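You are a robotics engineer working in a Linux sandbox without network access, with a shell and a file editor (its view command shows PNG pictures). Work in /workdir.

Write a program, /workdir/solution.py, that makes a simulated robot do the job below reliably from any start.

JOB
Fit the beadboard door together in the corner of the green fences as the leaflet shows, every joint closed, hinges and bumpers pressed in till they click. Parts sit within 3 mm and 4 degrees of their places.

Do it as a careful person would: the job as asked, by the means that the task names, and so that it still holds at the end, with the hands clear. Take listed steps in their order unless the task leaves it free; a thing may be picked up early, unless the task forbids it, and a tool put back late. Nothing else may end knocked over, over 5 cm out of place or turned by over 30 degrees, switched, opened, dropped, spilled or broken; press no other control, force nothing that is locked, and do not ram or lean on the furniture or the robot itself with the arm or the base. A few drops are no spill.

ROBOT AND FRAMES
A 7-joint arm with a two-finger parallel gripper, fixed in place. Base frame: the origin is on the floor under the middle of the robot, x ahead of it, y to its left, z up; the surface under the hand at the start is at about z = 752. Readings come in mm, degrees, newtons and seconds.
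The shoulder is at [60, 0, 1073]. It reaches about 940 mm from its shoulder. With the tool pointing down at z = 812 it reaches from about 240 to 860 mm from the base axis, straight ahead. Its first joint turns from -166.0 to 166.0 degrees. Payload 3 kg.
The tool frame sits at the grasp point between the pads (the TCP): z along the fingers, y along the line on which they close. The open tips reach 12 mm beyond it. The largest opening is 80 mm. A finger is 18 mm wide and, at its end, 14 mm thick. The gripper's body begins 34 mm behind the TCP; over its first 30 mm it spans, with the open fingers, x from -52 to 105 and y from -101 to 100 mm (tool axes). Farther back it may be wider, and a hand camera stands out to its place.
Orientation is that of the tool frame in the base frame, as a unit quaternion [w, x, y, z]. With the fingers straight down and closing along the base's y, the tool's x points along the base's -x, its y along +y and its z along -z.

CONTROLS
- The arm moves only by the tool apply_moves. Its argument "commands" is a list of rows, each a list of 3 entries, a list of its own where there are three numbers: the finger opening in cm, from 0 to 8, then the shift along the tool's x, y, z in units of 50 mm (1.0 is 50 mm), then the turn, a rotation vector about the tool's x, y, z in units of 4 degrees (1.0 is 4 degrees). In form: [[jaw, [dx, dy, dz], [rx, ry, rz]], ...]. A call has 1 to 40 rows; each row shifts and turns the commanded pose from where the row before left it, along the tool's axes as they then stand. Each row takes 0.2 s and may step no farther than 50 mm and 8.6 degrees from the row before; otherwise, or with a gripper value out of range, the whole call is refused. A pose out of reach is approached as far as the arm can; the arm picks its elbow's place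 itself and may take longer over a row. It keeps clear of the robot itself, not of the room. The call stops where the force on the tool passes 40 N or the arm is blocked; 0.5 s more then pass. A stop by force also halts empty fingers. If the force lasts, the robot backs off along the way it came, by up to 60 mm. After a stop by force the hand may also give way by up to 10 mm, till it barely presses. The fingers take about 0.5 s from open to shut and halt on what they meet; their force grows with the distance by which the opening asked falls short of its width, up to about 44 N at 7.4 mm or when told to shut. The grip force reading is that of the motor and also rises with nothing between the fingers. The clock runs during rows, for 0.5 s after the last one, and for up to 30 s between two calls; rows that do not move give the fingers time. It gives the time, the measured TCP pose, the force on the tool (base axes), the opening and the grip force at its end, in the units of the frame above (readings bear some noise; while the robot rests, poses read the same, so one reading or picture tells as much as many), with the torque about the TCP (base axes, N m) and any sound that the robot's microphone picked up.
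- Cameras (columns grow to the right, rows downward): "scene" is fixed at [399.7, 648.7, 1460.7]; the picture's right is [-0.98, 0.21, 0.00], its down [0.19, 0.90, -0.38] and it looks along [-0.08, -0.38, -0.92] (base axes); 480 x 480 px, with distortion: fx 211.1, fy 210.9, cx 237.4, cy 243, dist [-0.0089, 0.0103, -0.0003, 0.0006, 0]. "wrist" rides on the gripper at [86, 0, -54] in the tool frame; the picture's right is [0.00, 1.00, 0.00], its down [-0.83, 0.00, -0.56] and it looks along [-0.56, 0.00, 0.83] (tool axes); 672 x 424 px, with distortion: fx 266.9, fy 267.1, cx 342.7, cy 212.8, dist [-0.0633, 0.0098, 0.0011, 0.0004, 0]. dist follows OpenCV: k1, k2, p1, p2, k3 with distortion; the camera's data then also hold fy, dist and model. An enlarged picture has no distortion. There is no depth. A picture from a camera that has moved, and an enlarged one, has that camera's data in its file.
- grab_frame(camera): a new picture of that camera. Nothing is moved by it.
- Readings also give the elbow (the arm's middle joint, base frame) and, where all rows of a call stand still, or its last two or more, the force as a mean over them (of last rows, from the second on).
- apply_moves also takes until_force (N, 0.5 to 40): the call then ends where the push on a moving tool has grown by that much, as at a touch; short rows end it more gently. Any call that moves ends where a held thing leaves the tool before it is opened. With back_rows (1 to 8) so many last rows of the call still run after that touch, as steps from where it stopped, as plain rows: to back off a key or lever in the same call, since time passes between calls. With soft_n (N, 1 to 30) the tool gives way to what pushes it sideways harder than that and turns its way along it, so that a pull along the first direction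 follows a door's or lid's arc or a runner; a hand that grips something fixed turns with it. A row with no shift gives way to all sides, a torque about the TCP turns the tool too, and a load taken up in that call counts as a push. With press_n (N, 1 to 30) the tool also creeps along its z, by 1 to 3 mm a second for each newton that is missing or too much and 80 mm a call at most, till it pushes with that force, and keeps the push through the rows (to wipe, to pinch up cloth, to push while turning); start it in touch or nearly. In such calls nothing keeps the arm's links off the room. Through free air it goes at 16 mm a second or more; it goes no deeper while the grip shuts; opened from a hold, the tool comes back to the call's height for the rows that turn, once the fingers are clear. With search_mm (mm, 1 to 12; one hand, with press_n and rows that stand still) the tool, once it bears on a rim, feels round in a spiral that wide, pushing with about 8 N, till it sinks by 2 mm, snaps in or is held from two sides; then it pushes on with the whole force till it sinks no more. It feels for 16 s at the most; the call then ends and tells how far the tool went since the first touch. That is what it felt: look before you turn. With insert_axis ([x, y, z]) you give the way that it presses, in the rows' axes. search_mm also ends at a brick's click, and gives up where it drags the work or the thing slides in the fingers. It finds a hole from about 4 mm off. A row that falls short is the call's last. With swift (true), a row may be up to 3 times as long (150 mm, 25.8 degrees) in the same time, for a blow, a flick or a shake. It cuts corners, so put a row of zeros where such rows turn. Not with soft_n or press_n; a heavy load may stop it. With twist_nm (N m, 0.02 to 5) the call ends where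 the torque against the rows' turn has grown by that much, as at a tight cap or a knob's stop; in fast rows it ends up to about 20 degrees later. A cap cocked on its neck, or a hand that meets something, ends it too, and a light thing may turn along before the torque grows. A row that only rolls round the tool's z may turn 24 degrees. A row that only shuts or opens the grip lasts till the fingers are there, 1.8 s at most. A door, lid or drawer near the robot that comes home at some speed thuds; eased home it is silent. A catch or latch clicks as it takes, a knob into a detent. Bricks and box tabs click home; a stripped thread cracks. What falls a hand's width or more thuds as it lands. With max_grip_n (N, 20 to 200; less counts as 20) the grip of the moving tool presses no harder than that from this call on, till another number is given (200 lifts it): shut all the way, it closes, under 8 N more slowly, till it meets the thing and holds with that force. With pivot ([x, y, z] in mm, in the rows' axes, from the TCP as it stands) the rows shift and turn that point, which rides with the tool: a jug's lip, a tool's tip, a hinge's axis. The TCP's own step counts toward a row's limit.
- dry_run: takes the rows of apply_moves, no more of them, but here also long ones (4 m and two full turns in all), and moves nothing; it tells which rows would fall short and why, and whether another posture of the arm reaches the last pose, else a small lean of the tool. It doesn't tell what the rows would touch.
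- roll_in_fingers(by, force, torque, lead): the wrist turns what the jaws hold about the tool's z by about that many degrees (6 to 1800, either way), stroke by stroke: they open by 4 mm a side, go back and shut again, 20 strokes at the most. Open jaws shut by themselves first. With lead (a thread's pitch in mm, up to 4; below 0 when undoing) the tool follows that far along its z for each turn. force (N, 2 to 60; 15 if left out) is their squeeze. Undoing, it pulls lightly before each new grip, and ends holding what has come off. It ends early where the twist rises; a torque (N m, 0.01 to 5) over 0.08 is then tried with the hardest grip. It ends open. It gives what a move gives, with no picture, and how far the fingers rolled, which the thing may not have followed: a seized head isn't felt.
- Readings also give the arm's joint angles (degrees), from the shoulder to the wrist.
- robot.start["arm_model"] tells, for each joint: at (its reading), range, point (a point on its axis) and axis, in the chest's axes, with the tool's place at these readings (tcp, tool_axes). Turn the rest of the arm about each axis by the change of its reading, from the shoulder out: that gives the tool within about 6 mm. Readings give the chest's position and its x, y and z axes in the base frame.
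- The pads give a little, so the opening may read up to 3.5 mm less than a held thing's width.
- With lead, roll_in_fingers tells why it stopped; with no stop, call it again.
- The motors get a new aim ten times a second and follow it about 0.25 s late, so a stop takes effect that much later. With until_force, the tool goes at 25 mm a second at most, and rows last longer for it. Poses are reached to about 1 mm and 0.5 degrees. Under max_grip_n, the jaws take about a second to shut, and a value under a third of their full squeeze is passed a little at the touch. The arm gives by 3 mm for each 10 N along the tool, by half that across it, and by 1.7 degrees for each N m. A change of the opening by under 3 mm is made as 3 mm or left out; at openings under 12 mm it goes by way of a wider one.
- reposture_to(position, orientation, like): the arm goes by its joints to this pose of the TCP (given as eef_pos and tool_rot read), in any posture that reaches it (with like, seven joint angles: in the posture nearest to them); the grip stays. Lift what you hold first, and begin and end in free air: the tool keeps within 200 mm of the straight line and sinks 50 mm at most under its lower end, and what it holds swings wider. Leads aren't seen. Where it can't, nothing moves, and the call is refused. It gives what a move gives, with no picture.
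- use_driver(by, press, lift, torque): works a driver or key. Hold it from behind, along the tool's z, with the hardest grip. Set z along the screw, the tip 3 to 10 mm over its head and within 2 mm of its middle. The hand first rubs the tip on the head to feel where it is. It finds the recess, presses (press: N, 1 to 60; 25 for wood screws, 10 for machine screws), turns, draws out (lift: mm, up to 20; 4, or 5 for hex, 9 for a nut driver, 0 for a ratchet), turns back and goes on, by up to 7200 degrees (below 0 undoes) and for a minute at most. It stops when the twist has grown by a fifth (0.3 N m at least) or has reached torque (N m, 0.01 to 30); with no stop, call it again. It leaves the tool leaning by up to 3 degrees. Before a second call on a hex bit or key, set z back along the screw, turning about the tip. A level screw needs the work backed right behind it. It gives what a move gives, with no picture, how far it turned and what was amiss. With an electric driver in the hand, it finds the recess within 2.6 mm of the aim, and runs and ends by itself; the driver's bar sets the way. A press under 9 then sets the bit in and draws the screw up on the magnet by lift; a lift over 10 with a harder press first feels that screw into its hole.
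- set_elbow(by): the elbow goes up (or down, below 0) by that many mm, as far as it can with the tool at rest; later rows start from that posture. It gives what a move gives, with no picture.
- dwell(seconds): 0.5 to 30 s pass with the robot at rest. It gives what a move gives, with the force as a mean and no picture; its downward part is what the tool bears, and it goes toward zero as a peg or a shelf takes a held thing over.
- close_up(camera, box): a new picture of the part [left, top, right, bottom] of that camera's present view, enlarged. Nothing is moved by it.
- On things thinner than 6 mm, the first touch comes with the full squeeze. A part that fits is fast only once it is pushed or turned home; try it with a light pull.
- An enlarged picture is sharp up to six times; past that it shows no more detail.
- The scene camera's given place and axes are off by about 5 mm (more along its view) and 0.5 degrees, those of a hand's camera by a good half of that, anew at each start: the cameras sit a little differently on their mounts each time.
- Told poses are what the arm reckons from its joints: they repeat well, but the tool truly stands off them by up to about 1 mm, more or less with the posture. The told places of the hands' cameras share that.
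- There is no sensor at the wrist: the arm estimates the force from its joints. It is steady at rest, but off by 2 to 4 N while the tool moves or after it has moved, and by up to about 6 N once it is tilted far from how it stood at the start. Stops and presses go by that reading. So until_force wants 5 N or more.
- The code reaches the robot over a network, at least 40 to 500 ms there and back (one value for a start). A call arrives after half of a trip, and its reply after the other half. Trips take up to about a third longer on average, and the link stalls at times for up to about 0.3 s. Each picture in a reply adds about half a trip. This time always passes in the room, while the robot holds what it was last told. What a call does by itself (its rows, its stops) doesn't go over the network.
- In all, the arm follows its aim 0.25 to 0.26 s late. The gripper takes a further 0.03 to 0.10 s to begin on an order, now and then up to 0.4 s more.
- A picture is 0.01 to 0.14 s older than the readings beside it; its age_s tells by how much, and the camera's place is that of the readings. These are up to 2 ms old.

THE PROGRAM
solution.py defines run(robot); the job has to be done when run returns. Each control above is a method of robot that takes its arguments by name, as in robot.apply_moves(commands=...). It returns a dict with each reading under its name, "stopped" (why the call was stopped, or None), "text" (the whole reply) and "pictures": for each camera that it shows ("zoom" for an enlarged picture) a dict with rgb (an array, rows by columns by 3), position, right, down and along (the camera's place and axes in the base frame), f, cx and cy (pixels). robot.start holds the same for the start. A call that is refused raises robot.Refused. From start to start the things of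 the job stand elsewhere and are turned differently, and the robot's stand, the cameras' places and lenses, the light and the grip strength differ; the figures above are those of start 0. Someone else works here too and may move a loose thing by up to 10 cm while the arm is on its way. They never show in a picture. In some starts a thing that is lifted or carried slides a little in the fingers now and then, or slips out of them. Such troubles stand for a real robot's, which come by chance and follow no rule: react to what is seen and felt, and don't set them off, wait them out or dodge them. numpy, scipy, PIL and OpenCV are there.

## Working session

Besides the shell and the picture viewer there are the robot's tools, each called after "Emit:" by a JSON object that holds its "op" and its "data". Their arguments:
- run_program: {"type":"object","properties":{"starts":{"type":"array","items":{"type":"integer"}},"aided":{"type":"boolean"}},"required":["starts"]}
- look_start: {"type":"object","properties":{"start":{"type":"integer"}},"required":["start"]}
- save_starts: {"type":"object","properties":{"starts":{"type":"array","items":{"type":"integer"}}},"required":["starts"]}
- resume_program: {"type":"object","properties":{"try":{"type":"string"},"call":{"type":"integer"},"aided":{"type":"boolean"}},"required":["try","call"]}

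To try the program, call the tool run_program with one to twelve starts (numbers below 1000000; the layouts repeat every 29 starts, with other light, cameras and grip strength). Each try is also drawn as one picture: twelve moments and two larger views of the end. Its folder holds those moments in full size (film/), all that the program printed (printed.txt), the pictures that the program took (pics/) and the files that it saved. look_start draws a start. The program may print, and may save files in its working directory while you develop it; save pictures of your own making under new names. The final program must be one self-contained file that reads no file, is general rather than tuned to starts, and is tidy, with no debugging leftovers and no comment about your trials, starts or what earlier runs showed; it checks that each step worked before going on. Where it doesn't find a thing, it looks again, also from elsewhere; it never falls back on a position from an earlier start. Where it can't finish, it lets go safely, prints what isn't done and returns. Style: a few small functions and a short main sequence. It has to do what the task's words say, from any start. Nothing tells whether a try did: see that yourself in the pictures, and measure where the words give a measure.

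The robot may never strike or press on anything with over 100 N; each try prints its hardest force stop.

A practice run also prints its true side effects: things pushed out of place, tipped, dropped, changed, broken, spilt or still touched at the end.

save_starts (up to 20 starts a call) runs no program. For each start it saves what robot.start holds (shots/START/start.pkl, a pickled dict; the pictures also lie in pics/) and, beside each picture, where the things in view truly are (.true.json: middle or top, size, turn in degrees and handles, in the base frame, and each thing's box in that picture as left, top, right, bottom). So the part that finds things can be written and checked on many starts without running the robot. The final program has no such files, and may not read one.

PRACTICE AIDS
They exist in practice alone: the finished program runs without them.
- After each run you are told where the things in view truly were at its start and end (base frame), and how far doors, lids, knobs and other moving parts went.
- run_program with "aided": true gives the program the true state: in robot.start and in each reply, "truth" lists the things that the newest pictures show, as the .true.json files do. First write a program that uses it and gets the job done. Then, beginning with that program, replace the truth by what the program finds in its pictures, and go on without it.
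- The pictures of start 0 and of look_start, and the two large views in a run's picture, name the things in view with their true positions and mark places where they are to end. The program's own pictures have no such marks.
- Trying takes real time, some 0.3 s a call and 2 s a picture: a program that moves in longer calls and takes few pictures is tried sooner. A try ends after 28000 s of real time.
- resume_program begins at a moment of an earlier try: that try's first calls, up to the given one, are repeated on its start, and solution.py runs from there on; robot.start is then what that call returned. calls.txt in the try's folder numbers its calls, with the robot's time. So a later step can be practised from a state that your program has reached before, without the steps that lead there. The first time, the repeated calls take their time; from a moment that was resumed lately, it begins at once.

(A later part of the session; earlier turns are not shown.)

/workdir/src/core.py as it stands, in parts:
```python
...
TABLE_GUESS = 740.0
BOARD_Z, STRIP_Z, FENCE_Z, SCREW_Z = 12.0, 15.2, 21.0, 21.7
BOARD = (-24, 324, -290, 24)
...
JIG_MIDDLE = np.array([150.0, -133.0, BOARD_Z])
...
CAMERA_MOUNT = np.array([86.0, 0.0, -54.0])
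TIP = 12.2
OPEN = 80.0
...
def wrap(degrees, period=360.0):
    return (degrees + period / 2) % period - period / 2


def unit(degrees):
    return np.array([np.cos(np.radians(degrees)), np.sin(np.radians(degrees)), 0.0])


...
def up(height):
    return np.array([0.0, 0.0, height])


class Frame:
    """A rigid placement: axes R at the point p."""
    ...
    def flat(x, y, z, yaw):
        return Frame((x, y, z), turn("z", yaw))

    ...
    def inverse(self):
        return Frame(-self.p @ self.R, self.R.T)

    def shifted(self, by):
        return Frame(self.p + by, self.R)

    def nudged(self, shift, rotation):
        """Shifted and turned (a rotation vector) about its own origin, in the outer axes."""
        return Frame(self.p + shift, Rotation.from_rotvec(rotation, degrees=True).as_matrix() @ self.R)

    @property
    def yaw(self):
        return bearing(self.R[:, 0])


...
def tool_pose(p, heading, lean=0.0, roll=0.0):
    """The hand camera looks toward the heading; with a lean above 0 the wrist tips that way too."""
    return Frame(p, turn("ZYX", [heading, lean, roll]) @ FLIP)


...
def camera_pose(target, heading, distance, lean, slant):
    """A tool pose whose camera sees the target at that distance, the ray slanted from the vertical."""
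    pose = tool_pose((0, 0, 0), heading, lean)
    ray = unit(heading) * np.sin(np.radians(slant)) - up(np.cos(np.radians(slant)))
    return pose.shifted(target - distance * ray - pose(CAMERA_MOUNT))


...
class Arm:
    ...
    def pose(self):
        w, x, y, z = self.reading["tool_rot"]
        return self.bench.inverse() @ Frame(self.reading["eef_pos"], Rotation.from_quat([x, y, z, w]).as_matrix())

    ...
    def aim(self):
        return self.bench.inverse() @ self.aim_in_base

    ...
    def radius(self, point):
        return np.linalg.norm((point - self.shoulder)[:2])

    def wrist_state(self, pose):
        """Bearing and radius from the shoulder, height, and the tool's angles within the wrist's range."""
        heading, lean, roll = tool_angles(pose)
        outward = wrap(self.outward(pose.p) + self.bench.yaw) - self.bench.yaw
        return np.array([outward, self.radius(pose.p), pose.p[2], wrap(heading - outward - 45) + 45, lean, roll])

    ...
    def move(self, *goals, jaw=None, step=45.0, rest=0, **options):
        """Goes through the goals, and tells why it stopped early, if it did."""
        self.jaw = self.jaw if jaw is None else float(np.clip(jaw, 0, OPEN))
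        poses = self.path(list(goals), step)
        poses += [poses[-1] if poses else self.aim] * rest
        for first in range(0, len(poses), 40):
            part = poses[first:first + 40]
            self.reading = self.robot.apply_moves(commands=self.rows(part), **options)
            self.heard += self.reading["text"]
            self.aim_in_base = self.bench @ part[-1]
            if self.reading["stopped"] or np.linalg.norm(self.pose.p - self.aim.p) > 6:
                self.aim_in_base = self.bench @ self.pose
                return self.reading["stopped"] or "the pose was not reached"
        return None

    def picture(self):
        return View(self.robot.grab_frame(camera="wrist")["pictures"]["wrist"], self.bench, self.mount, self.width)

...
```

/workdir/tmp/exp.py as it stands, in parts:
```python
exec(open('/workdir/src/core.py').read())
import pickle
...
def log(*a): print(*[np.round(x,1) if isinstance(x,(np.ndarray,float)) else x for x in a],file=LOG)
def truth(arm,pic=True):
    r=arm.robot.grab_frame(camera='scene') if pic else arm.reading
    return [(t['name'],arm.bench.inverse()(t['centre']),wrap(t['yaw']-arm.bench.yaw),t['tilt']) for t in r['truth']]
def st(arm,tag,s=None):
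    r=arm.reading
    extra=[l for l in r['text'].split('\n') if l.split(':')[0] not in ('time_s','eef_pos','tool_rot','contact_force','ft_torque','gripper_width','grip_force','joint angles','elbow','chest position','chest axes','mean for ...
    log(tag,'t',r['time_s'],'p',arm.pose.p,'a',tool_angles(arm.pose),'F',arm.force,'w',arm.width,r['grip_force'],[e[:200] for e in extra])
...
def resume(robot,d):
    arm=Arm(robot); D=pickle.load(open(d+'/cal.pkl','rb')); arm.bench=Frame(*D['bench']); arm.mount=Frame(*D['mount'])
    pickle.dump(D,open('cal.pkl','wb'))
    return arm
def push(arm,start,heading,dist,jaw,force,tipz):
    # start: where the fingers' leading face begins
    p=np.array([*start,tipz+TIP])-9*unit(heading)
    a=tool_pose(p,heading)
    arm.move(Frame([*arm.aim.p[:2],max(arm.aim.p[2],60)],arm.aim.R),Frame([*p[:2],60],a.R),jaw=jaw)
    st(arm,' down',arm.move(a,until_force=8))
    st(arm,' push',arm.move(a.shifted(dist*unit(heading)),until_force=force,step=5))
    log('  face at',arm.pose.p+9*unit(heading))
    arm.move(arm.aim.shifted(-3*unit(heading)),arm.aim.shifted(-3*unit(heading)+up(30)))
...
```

```bash
cd /workdir; sed -e 's/the force on the tool changed by as much as was asked; the commanded pose now lies on the row.s line, as far along as the tool got/F/' -e 's/ a \[[^]]*\]//' runs/010_start0/log.txt | grep -v '^ down.*\[\]$' | cut -c1-220
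```

```text
hinge stile
 descend t 30.1 p [ -70.  -188.3   31.5] F [-0.8  0.8  2.1] w 60.8 0.0 ["stopped in row 1: F"]
 close t 32.2 p [ -69.8 -188.7   31.7] F [-0.5  1.1  1.4] w 0.0 34.2 []
 carry t 34.4 p [  46.8 -138.8   58.7] F [-1.2  0.8  0.4] w 0.0 33.6 []
 lower t 36.5 p [  47.1 -138.8   27.2] F [-0.2  1.2  1.4] w 0.0 34.2 []
 open t 38.1 p [  47.1 -138.5   26.7] F [0.1 0.6 0.6] w 60.1 0.0 []
 push t 46.1 p [  72.9 -138.6   30.9] F [0.9 0.7 1.1] w 80.0 0.2 ['stops so far: 1, the hardest at 40 N', 'stopped in row 6: the force on the tool passed its limit at 40 N (the readings are from after the stop); the comm
  face at [  63.9 -138.6   30.9]
 down t 52.9 p [  26.8 -284.2   26.7] F [0.5 0.8 2.4] w 0.0 33.8 ['stops so far: 1, the hardest at 40 N']
 push t 54.5 p [  26.2 -262.1   26.8] F [ 0.3 -0.   0.6] w 0.0 33.5 ['stops so far: 1, the hardest at 40 N']
  face at [  26.2 -253.1   26.8]
rail
 descend t 66.2 p [-183.4 -204.7   17.3] F [0.1 0.5 0.9] w 60.8 0.0 ['stops so far: 1, the hardest at 40 N']
 close t 68.0 p [-183.4 -204.8   17.3] F [-0.1  0.8  0.9] w 53.4 44.0 ['stops so far: 1, the hardest at 40 N']
 carry t 72.0 p [159.9 -46.9  59.3] F [-0.4  0.  -1. ] w 53.4 43.7 ['stops so far: 1, the hardest at 40 N']
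 lower t 74.4 p [160.5 -46.6  31. ] F [0.7 1.  1.7] w 53.4 43.7 ['stops so far: 1, the hardest at 40 N', "stopped in row 1: F"]
 open t 75.8 p [160.4 -46.7  31. ] F [0.5 0.6 1.1] w 59.7 0.1 ['stops so far: 1, the hardest at 40 N']
 down t 82.5 p [160.2 -89.3  31. ] F [-0.2  1.2  3.9] w 79.6 0.0 ['stops so far: 1, the hardest at 40 N', "stopped in row 1: F"]
 push t 83.8 p [160.4 -82.   31.1] F [-1.1  0.4  1.5] w 79.6 0.1 ['stops so far: 2, the hardest at 40 N', 'stopped in row 4: the force on the tool passed its limit at 40 N (the readings are from after the stop); the comm
  face at [160.4 -73.   31.1]
 down t 90.4 p [271.2 -26.6  27. ] F [0.  0.6 2.7] w 10.1 0.1 ['stops so far: 2, the hardest at 40 N']
 push t 92.6 p [235.6 -26.7  27.3] F [ 2.1 -0.6  0.9] w 10.1 0.1 ['stops so far: 2, the hardest at 40 N']
  face at [226.6 -26.7  27.3]
    door rail [131.8 -47.2  21.2] -89.2 0
slat 0 [-429.  -244.4    0. ]
 descend t 103.1 p [-407.4 -239.    84.7] F [-0.4  0.1  1.4] w 49.5 0.1 ['stops so far: 5, the hardest at 40 N', 'stopped in row 1: the force on the tool passed its limit at 40 N (the readings are from after the stop); t
 close t 105.1 p [-407.4 -239.    84.6] F [-0.4  0.   1.4] w 0.0 31.2 ['stops so far: 5, the hardest at 40 N']
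 carry t 106.1 p [-408.6 -238.6   82.2] F [0.5 0.2 0.5] w 10.1 0.1 ['stops so far: 6, the hardest at 40 N', 'stopped in row 2: the force on the tool passed its limit at 40 N (the readings are from after the stop); the co
 lower t 127.5 p [  95.7 -149.9   28.9] F [-1.8  0.2  0.6] w 0.0 0.1 ['stops so far: 6, the hardest at 40 N']
 open t 129.1 p [  95.6 -150.    29.1] F [-1.8  0.5  0.6] w 49.1 0.1 ['stops so far: 6, the hardest at 40 N']
 down t 135.4 p [ 133.  -141.7   31.7] F [-0.6  1.3  1.6] w 80.0 0.1 ['stops so far: 6, the hardest at 40 N']
 push t 137.7 p [  99.9 -141.4   31.5] F [0.4 1.8 1.4] w 80.0 0.1 ['stops so far: 6, the hardest at 40 N']
  face at [  90.9 -141.4   31.5]
 down t 144.3 p [  75.5 -250.1   28.7] F [0.4 1.1 1.8] w 0.0 34.0 ['stops so far: 6, the hardest at 40 N']
 push t 146.5 p [  75.5 -218.5   28.6] F [-0.3 -0.6  1. ] w 0.0 34.0 ['stops so far: 6, the hardest at 40 N']
  face at [  75.5 -209.5   28.6]
    door rail [131.8 -47.2  21.2] -89.2 0
slat 1 [-317.4  -98.5    0. ]
 descend t 155.8 p [-316.6  -99.4   13.5] F [0.1 1.  1.6] w 49.9 0.1 ['stops so far: 6, the hardest at 40 N']
 close t 157.6 p [-316.7  -99.4   13.5] F [-0.1  1.   1.7] w 41.7 43.9 ['stops so far: 6, the hardest at 40 N']
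 carry t 162.3 p [ 139.4 -150.1   60.6] F [-1.  -0.3 -0.3] w 41.7 43.7 ['stops so far: 6, the hardest at 40 N']
 lower t 164.3 p [ 139.2 -149.2   43.5] F [-0.9  0.2 -0.5] w 41.7 43.8 ['stops so far: 6, the hardest at 40 N', "stopped in row 1: F"]
 open t 165.7 p [ 139.2 -149.3   43.7] F [-0.7  0.1  0. ] w 48.8 0.1 ['stops so far: 6, the hardest at 40 N']
 down t 172.3 p [ 174.7 -140.1   31.2] F [-0.8 -0.9  2.6] w 79.6 0.1 ['stops so far: 6, the hardest at 40 N', "stopped in row 1: F"]
 push t 173.9 p [ 162.7 -140.3   31.1] F [-0.6 -0.6  1.7] w 79.6 0.1 ['stops so far: 6, the hardest at 40 N', "stopped in row 5: F"]
  face at [ 153.7 -140.3   31.1]
 down t 180.7 p [ 118.8 -249.    26.8] F [-0.9 -0.3  0.3] w 0.0 34.4 ['stops so far: 6, the hardest at 40 N']
 push t 182.9 p [ 118.7 -217.    26.2] F [-1.2 -0.2  0.2] w 0.0 33.6 ['stops so far: 6, the hardest at 40 N']
  face at [ 118.7 -208.    26.2]
    door rail [131.8 -47.2  21.2] -89.2 0
    beadboard slat [ 130.1 -123.6   32.2] -1.2 6
slat 2 [ 558.3 -200.2    0. ]
 descend t 191.8 p [ 558.3 -202.2   13.4] F [0.2 0.6 1.7] w 49.9 0.0 ['stops so far: 6, the hardest at 40 N']
 close t 193.6 p [ 558.3 -202.2   13.4] F [0.1 0.8 1.7] w 41.7 44.3 ['stops so far: 6, the hardest at 40 N']
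 carry t 197.7 p [ 181.5 -148.3   58.6] F [-0.1 -0.4  0.4] w 41.7 43.7 ['stops so far: 6, the hardest at 40 N']
 lower t 199.3 p [ 181.9 -148.6   48.8] F [-1.1  0.6  2.6] w 41.7 43.8 ['stops so far: 6, the hardest at 40 N', "stopped in row 1: F"]
 open t 200.5 p [ 181.8 -148.7   48.8] F [-1.2  0.5  1.6] w 48.8 0.0 ['stops so far: 6, the hardest at 40 N']
 down t 207.1 p [ 218.5 -139.1   31.1] F [0.1 0.4 2.8] w 79.6 0.0 ['stops so far: 6, the hardest at 40 N', "stopped in row 1: F"]
 push t 209.4 p [ 192.4 -140.1   31.1] F [-1.4  0.1  1. ] w 79.6 0.1 ['stops so far: 6, the hardest at 40 N', "stopped in row 8: F"]
  face at [ 183.4 -140.1   31.1]
 down t 216.4 p [ 161.9 -248.9   27. ] F [-0.9  1.2  2.4] w 0.0 34.1 ['stops so far: 6, the hardest at 40 N']
 push t 218.6 p [ 161.3 -217.6   26.8] F [-1.1 -1.  -0.1] w 0.0 33.3 ['stops so far: 6, the hardest at 40 N']
  face at [ 161.3 -208.6   26.8]
    door rail [131.8 -47.2  21.2] -89.2 0
    beadboard slat [ 116.7 -125.7   32.2] -0.2 6
    beadboard slat [ 159.8 -125.1   32.2] 0.8 6
slat 3 [-252.4   58.9    0. ]
 descend t 230.7 p [-252.3   58.3   15.6] F [-0.3  1.   1.4] w 49.5 0.0 ['stops so far: 6, the hardest at 40 N']
 close t 232.5 p [-252.3   58.1   15.1] F [0.2 0.5 3. ] w 41.7 44.0 ['stops so far: 6, the hardest at 40 N']
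 carry t 238.8 p [ 225.4 -148.3   57.7] F [-1.5 -0.1  1. ] w 41.7 43.3 ['stops so far: 6, the hardest at 40 N']
 lower t 240.4 p [ 225.1 -147.7   46. ] F [-1.2 -0.5  2.6] w 41.7 44.1 ['stops so far: 6, the hardest at 40 N', "stopped in row 1: F"]
 open t 241.9 p [ 225.1 -147.7   46. ] F [-0.9 -0.6  1.3] w 48.8 0.3 ['stops so far: 6, the hardest at 40 N']
 down t 247.8 p [ 261.4 -141.2   43.4] F [-1.2  0.2  2.2] w 79.6 0.3 ['stops so far: 6, the hardest at 40 N', "stopped in row 1: F"]
 push t 249.1 p [ 256.  -140.4   41.9] F [-0.4  0.3  1.2] w 79.6 0.1 ['stops so far: 6, the hardest at 40 N', "stopped in row 4: F"]
  face at [ 247.  -140.4   41.9]
 down t 255.9 p [ 204.4 -248.7   26.4] F [-0.7  0.6  1. ] w 0.0 34.1 ['stops so far: 6, the hardest at 40 N']
 push t 258.1 p [ 204.3 -217.1   26.4] F [ 0.6 -0.6  1.5] w 0.0 34.6 ['stops so far: 6, the hardest at 40 N']
  face at [ 204.3 -208.1   26.4]
    door rail [131.1 -46.5  21.2] -88.2 0
    beadboard slat [ 129.4 -132.8   31.2] -17.2 6
    beadboard slat [ 195.1 -140.8   27.2] -36.2 12
    beadboard slat [ 263.7 -136.2   18.2] -23.2 0
rail
 descend t 266.6 p [ 471.6 -206.4   15.1] F [-1.1  0.6  1.6] w 60.8 0.0 ['stops so far: 6, the hardest at 40 N']
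 close t 268.4 p [ 471.6 -206.6   14.8] F [-0.7  0.9  1.2] w 53.4 43.9 ['stops so far: 6, the hardest at 40 N']
 carry t 272.1 p [ 160.4 -262.5   58.5] F [0.1 1.3 0. ] w 53.4 43.8 ['stops so far: 6, the hardest at 40 N']
 lower t 274.5 p [ 160.5 -261.7   26.9] F [0.  1.  3.8] w 53.4 44.1 ['stops so far: 6, the hardest at 40 N', "stopped in row 1: F"]
 open t 275.9 p [ 160.5 -261.7   26.9] F [-0.3  1.1  3.5] w 59.7 0.0 ['stops so far: 6, the hardest at 40 N']
 down t 284.7 p [ 270.9 -261.2   27.2] F [-1.1  0.2  0.7] w 9.4 0.1 ['stops so far: 6, the hardest at 40 N']
 push t 287.0 p [ 236.1 -260.6   27.9] F [-0.1  1.  -0.5] w 9.4 0.0 ['stops so far: 6, the hardest at 40 N']
  face at [ 227.1 -260.6   27.9]
 down t 293.2 p [ 140.1 -303.5   28.8] F [0.3 1.  0.9] w 79.6 0.0 ['stops so far: 6, the hardest at 40 N']
 push t 295.9 p [ 140.6 -262.1   28.4] F [-1.4 -1.3  1.5] w 79.6 0.1 ['stops so far: 6, the hardest at 40 N']
  face at [ 140.6 -253.1   28.4]
    door rail [130.4 -45.8  21.2] -88.2 0
    door rail [ 131.9 -226.1   21.2] 89.8 0
    beadboard slat [ 130.2 -115.1   33.2] -20.2 6
    beadboard slat [ 198.7 -127.4   25.2] -39.2 0
    beadboard slat [ 268.  -129.1   18.2] -24.2 0
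closing
 descend t 304.3 p [ 375.6 -158.    15.5] F [-0.6  1.2  1. ] w 60.5 0.0 ['stops so far: 6, the hardest at 40 N']
 close t 306.1 p [ 375.4 -158.    15.6] F [-0.3  1.1  0.8] w 53.8 44.1 ['stops so far: 6, the hardest at 40 N']
 carry t 308.2 p [ 275.8 -137.8   58.5] F [-1.3  1.3 -1. ] w 53.8 43.6 ['stops so far: 6, the hardest at 40 N']
 lower t 310.0 p [ 276.5 -137.5   42. ] F [-0.6  0.9  1.7] w 53.8 43.7 ['stops so far: 6, the hardest at 40 N', "stopped in row 1: F"]
 open t 311.4 p [ 275.6 -137.9   40.9] F [-0.6  2.1  1.2] w 59.7 0.0 ['stops so far: 6, the hardest at 40 N']
 down t 316.4 p [ 274.4 -284.2   27.5] F [-0.8  1.   0.7] w 9.4 0.2 ['stops so far: 6, the hardest at 40 N']
 push t 318.1 p [ 274.1 -262.4   27.3] F [-0.6 -0.6  0.1] w 9.4 0.1 ['stops so far: 6, the hardest at 40 N']
  face at [ 274.1 -253.4   27.3]
 down t 324.2 p [ 318.  -130.2   37.4] F [-1.2  1.6  1.1] w 80.0 0.1 ['stops so far: 6, the hardest at 40 N', "stopped in row 1: F"]
 push t 326.6 p [ 286.5 -128.7   36.3] F [10.1  2.6 17.1] w 80.0 0.1 ['stops so far: 6, the hardest at 40 N']
  face at [ 277.5 -128.7   36.3]
    closing stile [ 246.8 -121.9   38.2] -179.2 5
    door rail [117.  -42.2  21.2] -85.2 0
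    door rail [ 133.2 -233.2   21.2] 87.8 0
    beadboard slat [ 124.5 -113.7   33.2] -15.2 6
    beadboard slat [ 189.5 -130.9   25.2] -30.2 1
    beadboard slat [ 255.3 -130.5   18.2] -14.2 0
```

```bash
cd /workdir; head -16 runs/010_start0/calls.txt | tail -5; cat >> tmp/exp.py <<'E'
def touch(arm,a,d,dist,force=6):
    arm.move(a,rest=1)
    s=arm.move(a.shifted(np.array(d)*dist),until_force=force,step=0.7)
    p=arm.pose.p.copy(); f=arm.force
    arm.move(a)
    return p.round(1),f.round(1),s is not None
E
cat > solution.py <<'E'
exec(open('/workdir/tmp/exp.py').read())
def run(robot):
    arm=resume(robot,'/workdir/runs/010_start0')
    arm.move(tool_pose((150,-50,80),90),jaw=0)
    for name,xy,z in (('board',(150,-50),12),('strip',(150,-94),18.5),('fence',(100,12),20),('table',(-150,20),0)):
        arm.move(Frame([*arm.aim.p[:2],80],arm.aim.R),tool_pose((*xy,80),90))
        log(name,touch(arm,tool_pose((*xy,z+TIP+4),90),(0,0,-1),8))
    arm.move(arm.aim.shifted(up(50)),tool_pose((150,-30,80),90))
    for tip in (13.5,18):
        log('x+ side vs far fence, tip',tip,touch(arm,tool_pose((150,-14,tip+TIP),90),(0,1,0),9))
    arm.move(tool_pose((150,-30,50),180))
    for tip in (13.5,18):
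        log('y side vs far fence, tip',tip,touch(arm,tool_pose((150,-20,tip+TIP),180),(0,1,0),12))
    arm.move(arm.aim.shifted(up(50)),tool_pose((-50,10,80),0))
    arm.move(tool_pose((100,50,80),0))
    for tip in (18,10,2):
        log('y side vs far fence outside, tip',tip,touch(arm,tool_pose((100,50,tip+TIP),0),(0,-1,0),15))
    arm.move(arm.aim.shifted(up(50)),tool_pose((270,-200,80),0))
    for lean in (0,15,30,40,45,50,55,-20,-28):
        arm.move(tool_pose((150,-240,60),0,lean))
        log('lean',lean,touch(arm,tool_pose((150,-240,12+19),0,lean),(0,0,-1),10))
    # drag the hinge stile by its top
    arm.move(arm.aim.shifted(up(50)),tool_pose((-70,-188,80),0),jaw=80)
    arm.move(tool_pose((-70,-188,TIP+23),0))
    for depth in (2,):
        st(arm,'press',arm.move(tool_pose((-70,-188,TIP+19-depth),0),step=1,rest=2))
        st(arm,'drag',arm.move(arm.aim.shifted([-15,0,0]),step=3,rest=2))
        st(arm,'drag',arm.move(arm.aim.shifted([0,40,0]),step=3,rest=2))
        st(arm,'turn',arm.move(arm.aim.nudged([0,0,0],[0,0,-8]),step=3,rest=2))
        arm.move(arm.aim.shifted(up(40)))
        log([t for t in truth(arm) if t[0]=='hinge stile'])
    # the wall
    arm.move(arm.aim.shifted(up(50)),tool_pose((-370,-230,100),90),jaw=0)
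    log('wall',touch(arm,tool_pose((-395,-230,100),90),(-1,0,0),25))
    arm.move(tool_pose((-370,-100,100),90))
    log('wall',touch(arm,tool_pose((-395,-100,100),90),(-1,0,0),25))
E
```

```text
12 21.0 s apply_moves
13 21.1 s grab_frame
14 21.8 s grab_frame
15 27.5 s apply_moves
16 28.7 s apply_moves
```

Emit:
{"op": "resume_program", "data": {"try": "runs/010_start0", "call": 13, "aided": true}}

```text
start 0: the program ran to its end; ended at 192 s after 95 calls; force stops 0; side effects: none; picture: runs/011_start0/film.png
truly, at the start (base frame, mm): hinge stile middle [286.0, 387.0, 749.0], turned -45.0 degrees; closing stile middle [625.0, 96.0, 749.0], turned 138.0 degrees; door rail middle [195.0, 455.0, 749.0], turned -44.0 degrees; door rail middle [659.0, -7.0, 749.0], turned 131.0 degrees; beadboard slat middle [175.0, 625.0, 746.0], turned -148.0 degrees; beadboard slat middle [725.0, -64.0, 746.0], turned -40.0 degrees; beadboard slat middle [332.0, 691.0, 746.0], turned 140.0 degrees; beadboard slat middle [-7.0, 600.0, 746.0], turned -44.0 degrees; press-in hinge middle [826.0, -149.0, 758.0], turned -141.0 degrees; press-in hinge middle [837.0, 89.0, 758.0], turned -154.0 degrees; door bumper middle [795.0, -215.0, 746.0], turned 113.0 degrees; door leaflet middle [690.0, 557.0, 873.0], turned -56.0 degrees
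truly, at the end (base frame, mm): hinge stile middle [368.0, 493.0, 749.0], turned -48.0 degrees; closing stile middle [625.0, 96.0, 749.0], turned 138.0 degrees; door rail middle [195.0, 455.0, 749.0], turned -44.0 degrees; door rail middle [659.0, -7.0, 749.0], turned 131.0 degrees; beadboard slat middle [175.0, 625.0, 746.0], turned -148.0 degrees; beadboard slat middle [725.0, -64.0, 746.0], turned -40.0 degrees; beadboard slat middle [332.0, 691.0, 746.0], turned 140.0 degrees; beadboard slat middle [-7.0, 600.0, 746.0], turned -44.0 degrees; press-in hinge middle [826.0, -149.0, 758.0], turned -141.0 degrees; press-in hinge middle [837.0, 89.0, 758.0], turned -154.0 degrees; finish sample middle [459.0, 898.0, 749.0], turned -37.0 degrees
```

```bash
cd /workdir; cat > tmp/lg.sh <<'E'
#!/bin/bash
d=${1:-$(ls -dt /workdir/runs/*/ | head -1)}
sed -e 's/the force on the tool changed by as much as was asked; the commanded pose now lies on the row.s line, as far along as the tool got/F/' -e "s/'stops so far[^']*',\? \?//" -e 's/array//g' -e 's/np.float64//g' -e 's/  */ /g' $d/log.txt | cut -c1-260
E
chmod +x tmp/lg.sh; tmp/lg.sh
```

```text
board (([150.7, -50.6, 24.7]), ([-0.2, 1.1, 2.2]), True)
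strip (([150. , -93.8, 31. ]), ([-0.5, 1.1, 2.2]), True)
fence (([99.8, 11.8, 33.5]), ([0.3, 1.4, 2.5]), True)
table (([-149.6, 19.3, 12.8]), ([ 0.4, -0.4, 0.5]), True)
x+ side vs far fence, tip 13.5 (([150.2, -9.5, 25.6]), ([-0.7, -1. , 0.4]), True)
x+ side vs far fence, tip 18 (([149.5, -9.5, 30.1]), ([-1.2, -1.8, 0.7]), True)
y side vs far fence, tip 13.5 (([150., -14., 25.]), ([-0.9, 0.5, 0.9]), True)
y side vs far fence, tip 18 (([149.9, -13.9, 30.5]), ([ 0.1, -0.8, 1.3]), True)
y side vs far fence outside, tip 18 (([99.9, 37.6, 30.1]), ([0.4, 2. , 0.8]), True)
y side vs far fence outside, tip 10 (([100.3, 37.7, 22. ]), ([ 0.1, 2.2, -0.1]), True)
y side vs far fence outside, tip 2 (([100.2, 39.6, 14.6]), ([-0.7, 1.1, 0.2]), True)
lean 0 (([ 151.1, -239.2, 24.5]), ([-0.4, 0.8, 1.5]), True)
lean 15 (([ 150. , -240.6, 26.5]), ([-0.1, 1.1, 2.1]), True)
lean 30 (([ 150. , -240.1, 27.3]), ([-0.9, 1.2, 1.3]), True)
lean 40 (([ 149.8, -239.7, 27.4]), ([-1.9, 1.1, 0.9]), True)
lean 45 (([ 150.2, -240.5, 27.3]), ([-1.4, 1.6, 1.6]), True)
lean 50 (([ 149.9, -239.9, 27.1]), ([-0.8, 0.7, 0.7]), True)
lean 55 (([ 149.7, -239.3, 29.2]), ([-1.1, 1.7, 0.6]), True)
lean -20 (([ 150.3, -240.2, 26.8]), ([-0.6, -0.8, 3.2]), True)
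lean -28 (([ 150.5, -240.4, 27.4]), ([ 0.1, -0.1, 2.5]), True)
press t 164.5 p [ -70.4 -187.9 30.9] a [ 0.4 -0.1 0.7] F [ 0.2 -2.9 10. ] w 79.2 0.0 []
drag t 166.9 p [ -84.9 -187.7 31.2] a [ 0.1 -0.1 0.4] F [ 1. -2.7 10.3] w 79.6 0.1 []
drag t 171.0 p [ -85.6 -147.8 31. ] a [ 0.1 -0. 0.5] F [-1.4 -5.7 10.5] w 79.6 0.0 []
turn t 172.4 p [ -87. -147.1 31.3] a [-7.4 0.1 0.5] F [-4. -1.4 8.5] w 80.0 0.7 []
[('hinge stile', ([-87.39070203, -56.28239684, 9.21228701]), (-3.225683893777841), 0)]
wall (([-406.2, -230.6, 98.9]), ([ 1.3, -0.9, 0.3]), True)
wall (([-405.9, -99.7, 100.1]), ([0.5, 2. , 0.2]), True)
```

```bash
cd /workdir; python3 - <<'E'
s=open('src/core.py').read()
s=s.replace("12.0, 15.2, 21.0, 21.7","12.0, 18.5, 21.0, 21.7").replace("TIP = 12.2","TIP = 12.4")
s=s.replace('''                return self.reading["stopped"] or "the pose was not reached"
        return None
''','''                return self.reading["stopped"] or "the pose was not reached"
        if np.linalg.norm(self.force) < 4 and not options.get("press_n"):
            self.aim_in_base = self.bench @ self.aim.toward(self.pose, 0.3)
        return None
''')
s=s.replace('''    @property
    def yaw(self):''','''    def toward(self, other, share):
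        rotation = Rotation.from_matrix(other.R @ self.R.T).as_rotvec(True)
        return self.nudged(share * (other.p - self.p), share * rotation)

    @property
    def yaw(self):''')
open('src/core.py','w').write(s)
s=open('tmp/exp.py').read()
i=s.index('def push('); j=s.index('def touch(')
s=s[:i]+'''def push(arm,end,heading,back,jaw,force,tipz):
    # end: where the fingers' leading face should end
    d=unit(heading)
    e=tool_pose(np.array([*end,tipz+TIP])-9.3*d,heading)
    a=e.shifted(-back*d)
    arm.move(Frame([*arm.aim.p[:2],max(arm.aim.p[2],55)],arm.aim.R),Frame([*a.p[:2],55],a.R),jaw=jaw)
    s=arm.move(a,until_force=8)
    if s: st(arm,' down',s)
    s=arm.move(e.shifted(-3*d),until_force=force,step=4)
    if s: st(arm,' push early',s)
    else: log('   F',arm.force)
    s=arm.move(e.shifted(6*d),until_force=force,step=1)
    st(arm,' push',s)
    log('  face off',(arm.pose.p-e.p)@d)
    arm.move(arm.aim.shifted(-3*d),arm.aim.shifted(-3*d+up(25)))
def carry(arm,name,part,w,tip,slot):
    for k in range(4):
        opts=[]
        for d in (90,-90):
            g=tool_pose((0,0,tip+TIP),d)
            a,b=part@g,slot@g
            opts.append((max(abs(arm.wrist_state(a)[3]-45),abs(arm.wrist_state(b)[3]-45)),a,b))
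        _,a,b=min(opts,key=lambda o:o[0])
        arm.move(Frame([*arm.aim.p[:2],max(arm.aim.p[2],90)],arm.aim.R),a.shifted(up(70)),jaw=w+7)
        arm.move(a.shifted(up(24)),rest=1)
        t=min([t for t in truth(arm) if t[0]==name],key=lambda t:np.linalg.norm(t[1]-part.p))
        if np.linalg.norm((t[1]-part.p)[:2])<2: break
        part=Frame.flat(*t[1][:2],0,t[2]); log('moved',t)
    s=arm.move(a,until_force=8)
    if s: st(arm,' descend',s)
    arm.move(jaw=0,rest=5); log(' w',arm.width)
    s=arm.move(a.shifted(up(45)),b.shifted(up(30)),step=30,rest=1)
    if s: st(arm,' carry',s)
    arm.move(b.shifted(up(4)))
    st(arm,' lower',arm.move(b.shifted(up(-2)),until_force=6,step=1))
    arm.move(jaw=w+6,rest=3)
    arm.move(b.shifted(up(40)))
'''+s[j:]
open('tmp/exp.py','w').write(s)
E
cat > solution.py <<'E'
exec(open('/workdir/tmp/exp.py').read())
def run(robot):
    arm=resume(robot,'/workdir/runs/010_start0')
    T=truth(arm)
    def get(n): return [Frame.flat(*t[1][:2],0,t[2]) for t in truth(arm) if t[0]==n and t[1][2]<12]
    def show():
        arm.move(camera_pose(JIG_MIDDLE,90,260,20,8),jaw=80)
        r=robot.grab_frame(camera='wrist'); o=[]
        for t in r['truth']:
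            p=arm.bench.inverse()(t['centre'])
            if -10<p[0]<330 and -300<p[1]<10: o+=[t['name'][:4],p,float(wrap(t['yaw']-arm.bench.yaw)),t['tilt']]
        log(*o)
    log('hinge stile')
    carry(arm,'hinge stile',get('hinge stile')[0],54,10.5,Frame.flat(30,-136,BOARD_Z,0))
    push(arm,(27,-260),90,14,20,12,BOARD_Z+3)
    push(arm,(54,-130),180,10,80,12,STRIP_Z+2.5)
    show()
    log('rail')
    r=sorted(get('door rail'),key=lambda f:f.p[0])
    carry(arm,'door rail',r[0],54,10.5,Frame.flat(156,-30,BOARD_Z,-90))
    push(arm,(150,-54),90,10,80,10,STRIP_Z+2.5)
    push(arm,(235,-27),180,24,10,25,BOARD_Z+3)
    show()
    # drag the slat away from the wall
    s=min(get('beadboard slat'),key=lambda f:f.p[0])
    arm.move(tool_pose(s.p+up(80),180),jaw=60)
    arm.move(tool_pose(s.p+up(TIP+16),180)); arm.move(tool_pose(s.p+up(TIP+10.5),180),step=1)
    arm.move(arm.aim.shifted([70,0,0]),step=6); st(arm,'drag'); arm.move(arm.aim.shifted(up(50)))
    for k in range(4):
        s=min(get('beadboard slat'),key=lambda f:arm.radius(f.p))
        log('slat',k,s.p)
        x=75.5+43*k
        carry(arm,'beadboard slat',s,43,2.5,Frame.flat(x+20,-146,STRIP_Z,0))
        push(arm,(x+21.5,-140),180,27,80,8,STRIP_Z+2.5)
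        push(arm,(x,-214.5),90,24,0,20,BOARD_Z+3)
        show()
    log('rail')
    carry(arm,'door rail',r[1],54,4,Frame.flat(158,-261,BOARD_Z,90))
    push(arm,(235,-261),180,25,10,20,BOARD_Z+3)
    push(arm,(140,-260),90,35,80,25,BOARD_Z+3)
    show()
    log('closing')
    carry(arm,'closing stile',get('closing stile')[0],54,4,Frame.flat(275,-136,BOARD_Z,180))
    push(arm,(275,-260),90,14,10,10,BOARD_Z+3)
    push(arm,(280,-130),180,29,80,30,BOARD_Z+3)
    show()
    arm.move(camera_pose(JIG_MIDDLE,90,260,20,8),jaw=80)
    robot.close_up(camera='wrist',box=[150,20,530,330])
E
```

```text
(no output)
```

Emit:
{"op": "resume_program", "data": {"try": "runs/010_start0", "call": 13, "aided": true}}

```text
start 0: the program ran to its end; ended at 368 s after 195 calls; force stops 1, the hardest at 51 N; side effects: none; picture: runs/012_start0/film.png
truly, at the start (base frame, mm): hinge stile middle [286.0, 387.0, 749.0], turned -45.0 degrees; closing stile middle [625.0, 96.0, 749.0], turned 138.0 degrees; door rail middle [195.0, 455.0, 749.0], turned -44.0 degrees; door rail middle [659.0, -7.0, 749.0], turned 131.0 degrees; beadboard slat middle [175.0, 625.0, 746.0], turned -148.0 degrees; beadboard slat middle [725.0, -64.0, 746.0], turned -40.0 degrees; beadboard slat middle [332.0, 691.0, 746.0], turned 140.0 degrees; beadboard slat middle [-7.0, 600.0, 746.0], turned -44.0 degrees; press-in hinge middle [826.0, -149.0, 758.0], turned -141.0 degrees; press-in hinge middle [837.0, 89.0, 758.0], turned -154.0 degrees; door bumper middle [795.0, -215.0, 746.0], turned 113.0 degrees; door leaflet middle [690.0, 557.0, 873.0], turned -56.0 degrees
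truly, at the end (base frame, mm): hinge stile middle [397.0, 359.0, 762.0], turned -45.0 degrees; closing stile middle [560.0, 199.0, 766.0], turned 134.0 degrees; door rail middle [541.0, 340.0, 766.0], turned -141.0 degrees; door rail middle [408.0, 211.0, 762.0], turned 45.0 degrees; beadboard slat middle [496.0, 281.0, 775.0], turned -43.0 degrees; beadboard slat middle [526.0, 251.0, 777.0], turned -43.0 degrees; beadboard slat middle [332.0, 691.0, 746.0], turned 140.0 degrees; beadboard slat middle [465.0, 312.0, 774.0], turned -43.0 degrees; press-in hinge middle [837.0, 89.0, 758.0], turned -154.0 degrees; door leaflet middle [690.0, 557.0, 873.0], turned -56.0 degrees
```

```bash
cd /workdir; tmp/lg.sh | sed -e 's/ a \[[^]]*\]//' -e 's/stopped in row/S/' | cut -c1-330
```

```text
hinge stile
moved ('hinge stile', ([-84.01395393, -96.60109687, 9.21228701]), (-0.22568389377784115), 0)
 w 53.4
 lower t 40.4 p [ 29.5 -135.4 34.7] F [0.1 1.2 2.9] w 53.4 44.0 []
 F [0.3 0.1 0.7]
 push t 51.4 p [ 26.4 -269.1 27.3] F [ 0.1 -0.7 1.4] w 20.7 0.0 ["S 11: F"]
 face off 0.2
 F [1.2 0.3 0.3]
 push t 61.1 p [ 63.1 -129.6 33.4] F [1.9 1.2 0.5] w 80.0 0.1 ["S 10: F"]
 face off 0.2
hing [ 26.9 -130.3 21.2] -0.2 0
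rail
 w 53.4
 lower t 84.1 p [155.4 -30.2 35.3] F [-0.3 0.8 2.7] w 53.4 44.0 ["S 7: F"]
 F [ 0.1 -0.4 0.6]
 push t 94.5 p [150. -63.6 33.8] F [-0.7 -0.4 0.5] w 80.0 0.1 ["S 8: F"]
 face off -0.3
 F [0.3 0.4 2. ]
 push t 105.4 p [243.9 -27.1 28.8] F [11.4 1.3 -0.1] w 9.4 0.2 []
 face off 0.4
hing [ 27.6 -131. 21.2] -0.2 0 door [150.2 -45.9 22.2] -99.2 0
drag t 118.7 p [-360. -244.9 25.2] F [-2.8 1.2 6.8] w 60.1 0.1 []
slat 0 [-361.8 -244. 0. ]
 descend t 124.8 p [-361.6 -244.6 85.5] F [-0.5 -0.1 0.9] w 49.9 0.2 ["S 1: the arm was blocked (arm near the robot's body); the commanded pose is now the measured one"]
 w 0.0
 lower t 134.4 p [ 96.2 -146. 32.2] F [-0.1 0.1 1.1] w 0.0 33.9 []
 F [1.3 0.3 0. ]
 push t 146.6 p [ 100.5 -139.5 34. ] F [0.8 0.1 0.7] w 79.6 0.0 []
 face off 5.8
 F [-0.2 -0.4 0.8]
 push t 157.8 p [ 75.5 -218.2 26.9] F [-0.7 -0.8 1.4] w 0.0 34.3 []
 face off 5.6
hing [ 27.6 -131. 21.2] -0.2 0 door [150.2 -45.9 21.2] -99.2 0
slat 1 [-361.8 -244. 0. ]
 w 41.7
 lower t 177.1 p [ 137.8 -145.3 38.6] F [-0. -0.6 1.1] w 41.7 44.1 ["S 4: F"]
 F [1. 1. 0.5]
 push t 189.1 p [ 143.9 -140.1 33.7] F [0.9 1.8 0.7] w 79.6 0.1 []
 face off 5.4
 F [-1.2 -1.5 0.7]
 push t 200.3 p [ 118.7 -218.2 27.2] F [-1. -0.8 0.8] w 0.0 27.1 []
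 face off 5.6
hing [ 27.6 -131. 21.2] -0.2 0 door [150.2 -45.9 21.2] -99.2 0 bead [ 113.2 -125. 31.2] 0.8 6
slat 2 [-317.4 -98.5 0. ]
 w 41.7
 lower t 219.3 p [ 181.5 -145.4 37.9] F [-1.6 1.3 4.3] w 41.7 43.9 ["S 5: F"]
 F [-0.7 0.9 1.3]
 push t 231.4 p [ 186.8 -140.4 33.3] F [-0.1 1.8 0.4] w 79.6 0.0 []
 face off 5.5
 F [-0.1 -0.6 1.3]
 push t 242.3 p [ 160.9 -218. 27.3] F [ 0.1 -1.1 1.3] w 0.0 33.3 []
 face off 5.8
hing [ 27.6 -131. 21.2] -0.2 0 door [149.5 -45.2 21.2] -99.2 0 bead [ 155.6 -125.1 32.2] -0.2 6 bead [ 113.2 -125. 31.2] 0.8 6
slat 3 [ 558.3 -200.2 0. ]
 w 41.7
 lower t 259.9 p [ 224.9 -145. 38.6] F [0.1 0.2 2.7] w 41.7 44.4 ["S 5: F"]
 F [1.1 0.6 0.3]
 push t 272.1 p [ 229.9 -140.7 33.9] F [1.4 1.1 0.7] w 79.6 0.0 []
 face off 5.4
 F [-0.1 -1.5 1. ]
 push t 283.1 p [ 204.6 -218.5 27.9] F [-0.6 -1. 1.1] w 0.0 27.7 []
 face off 5.3
hing [ 27.6 -131. 21.2] -0.2 0 door [150.2 -44.5 21.2] -99.2 0 bead [ 155.6 -125.1 32.2] -0.2 6 bead [ 198.7 -126. 32.2] -0.2 7 bead [ 112.4 -125.7 31.2] 0.8 6
rail
 w 53.4
 lower t 300.1 p [ 158.4 -260.2 27.6] F [-1. 0.4 3. ] w 53.4 43.4 []
 F [0.7 1.1 1.3]
 push t 314.9 p [ 242.9 -261.4 27.3] F [12. 0.9 0. ] w 9.4 0.2 []
 face off 1.4
 F [-0.4 -1.7 0.8]
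 push t 326.3 p [ 140.1 -264.2 27.2] F [-0.5 -1.3 0.6] w 80.0 0.0 []
 face off 5.1
hing [ 27.6 -131. 21.2] -0.2 0 door [150.2 -44.5 21.2] -99.2 0 door [ 141. -228.3 21.2] 89.8 0 bead [ 156.3 -118.8 32.2] -1.2 6 bead [ 198.7 -118.9 33.2] -1.2 7 bead [ 113.9 -118.6 32.2] -1.2 6
closing
 w 53.8
 lower t 341.6 p [ 275. -136.1 27.5] F [-0.8 1.7 2.5] w 53.8 44.0 []
 F [-0.4 -2. 1.2]
 push t 351.4 p [ 274.9 -269.9 27.3] F [-0.4 -1.3 1.6] w 9.8 0.1 ["S 9: F"]
 face off -0.6
 F [ 3. -0.3 1.5]
 push t 362.4 p [ 291.6 -130.9 27.4] F [19.4 3.2 -1.8] w 79.6 0.2 []
 face off -2.3
hing [ 27.6 -131. 22.2] -0.2 0 clos [ 256. -129.8 26.2] 178.8 2 door [143.2 -43. 26.2] -96.2 2 door [ 139.6 -228.3 22.2] 89.8 1 bead [ 152.8 -116.6 35.2] 1.8 8 bead [ 195.2 -116.8 37.2] 1.8 9 bead [ 108.9 -116.5 34.2] 1.8 7
```

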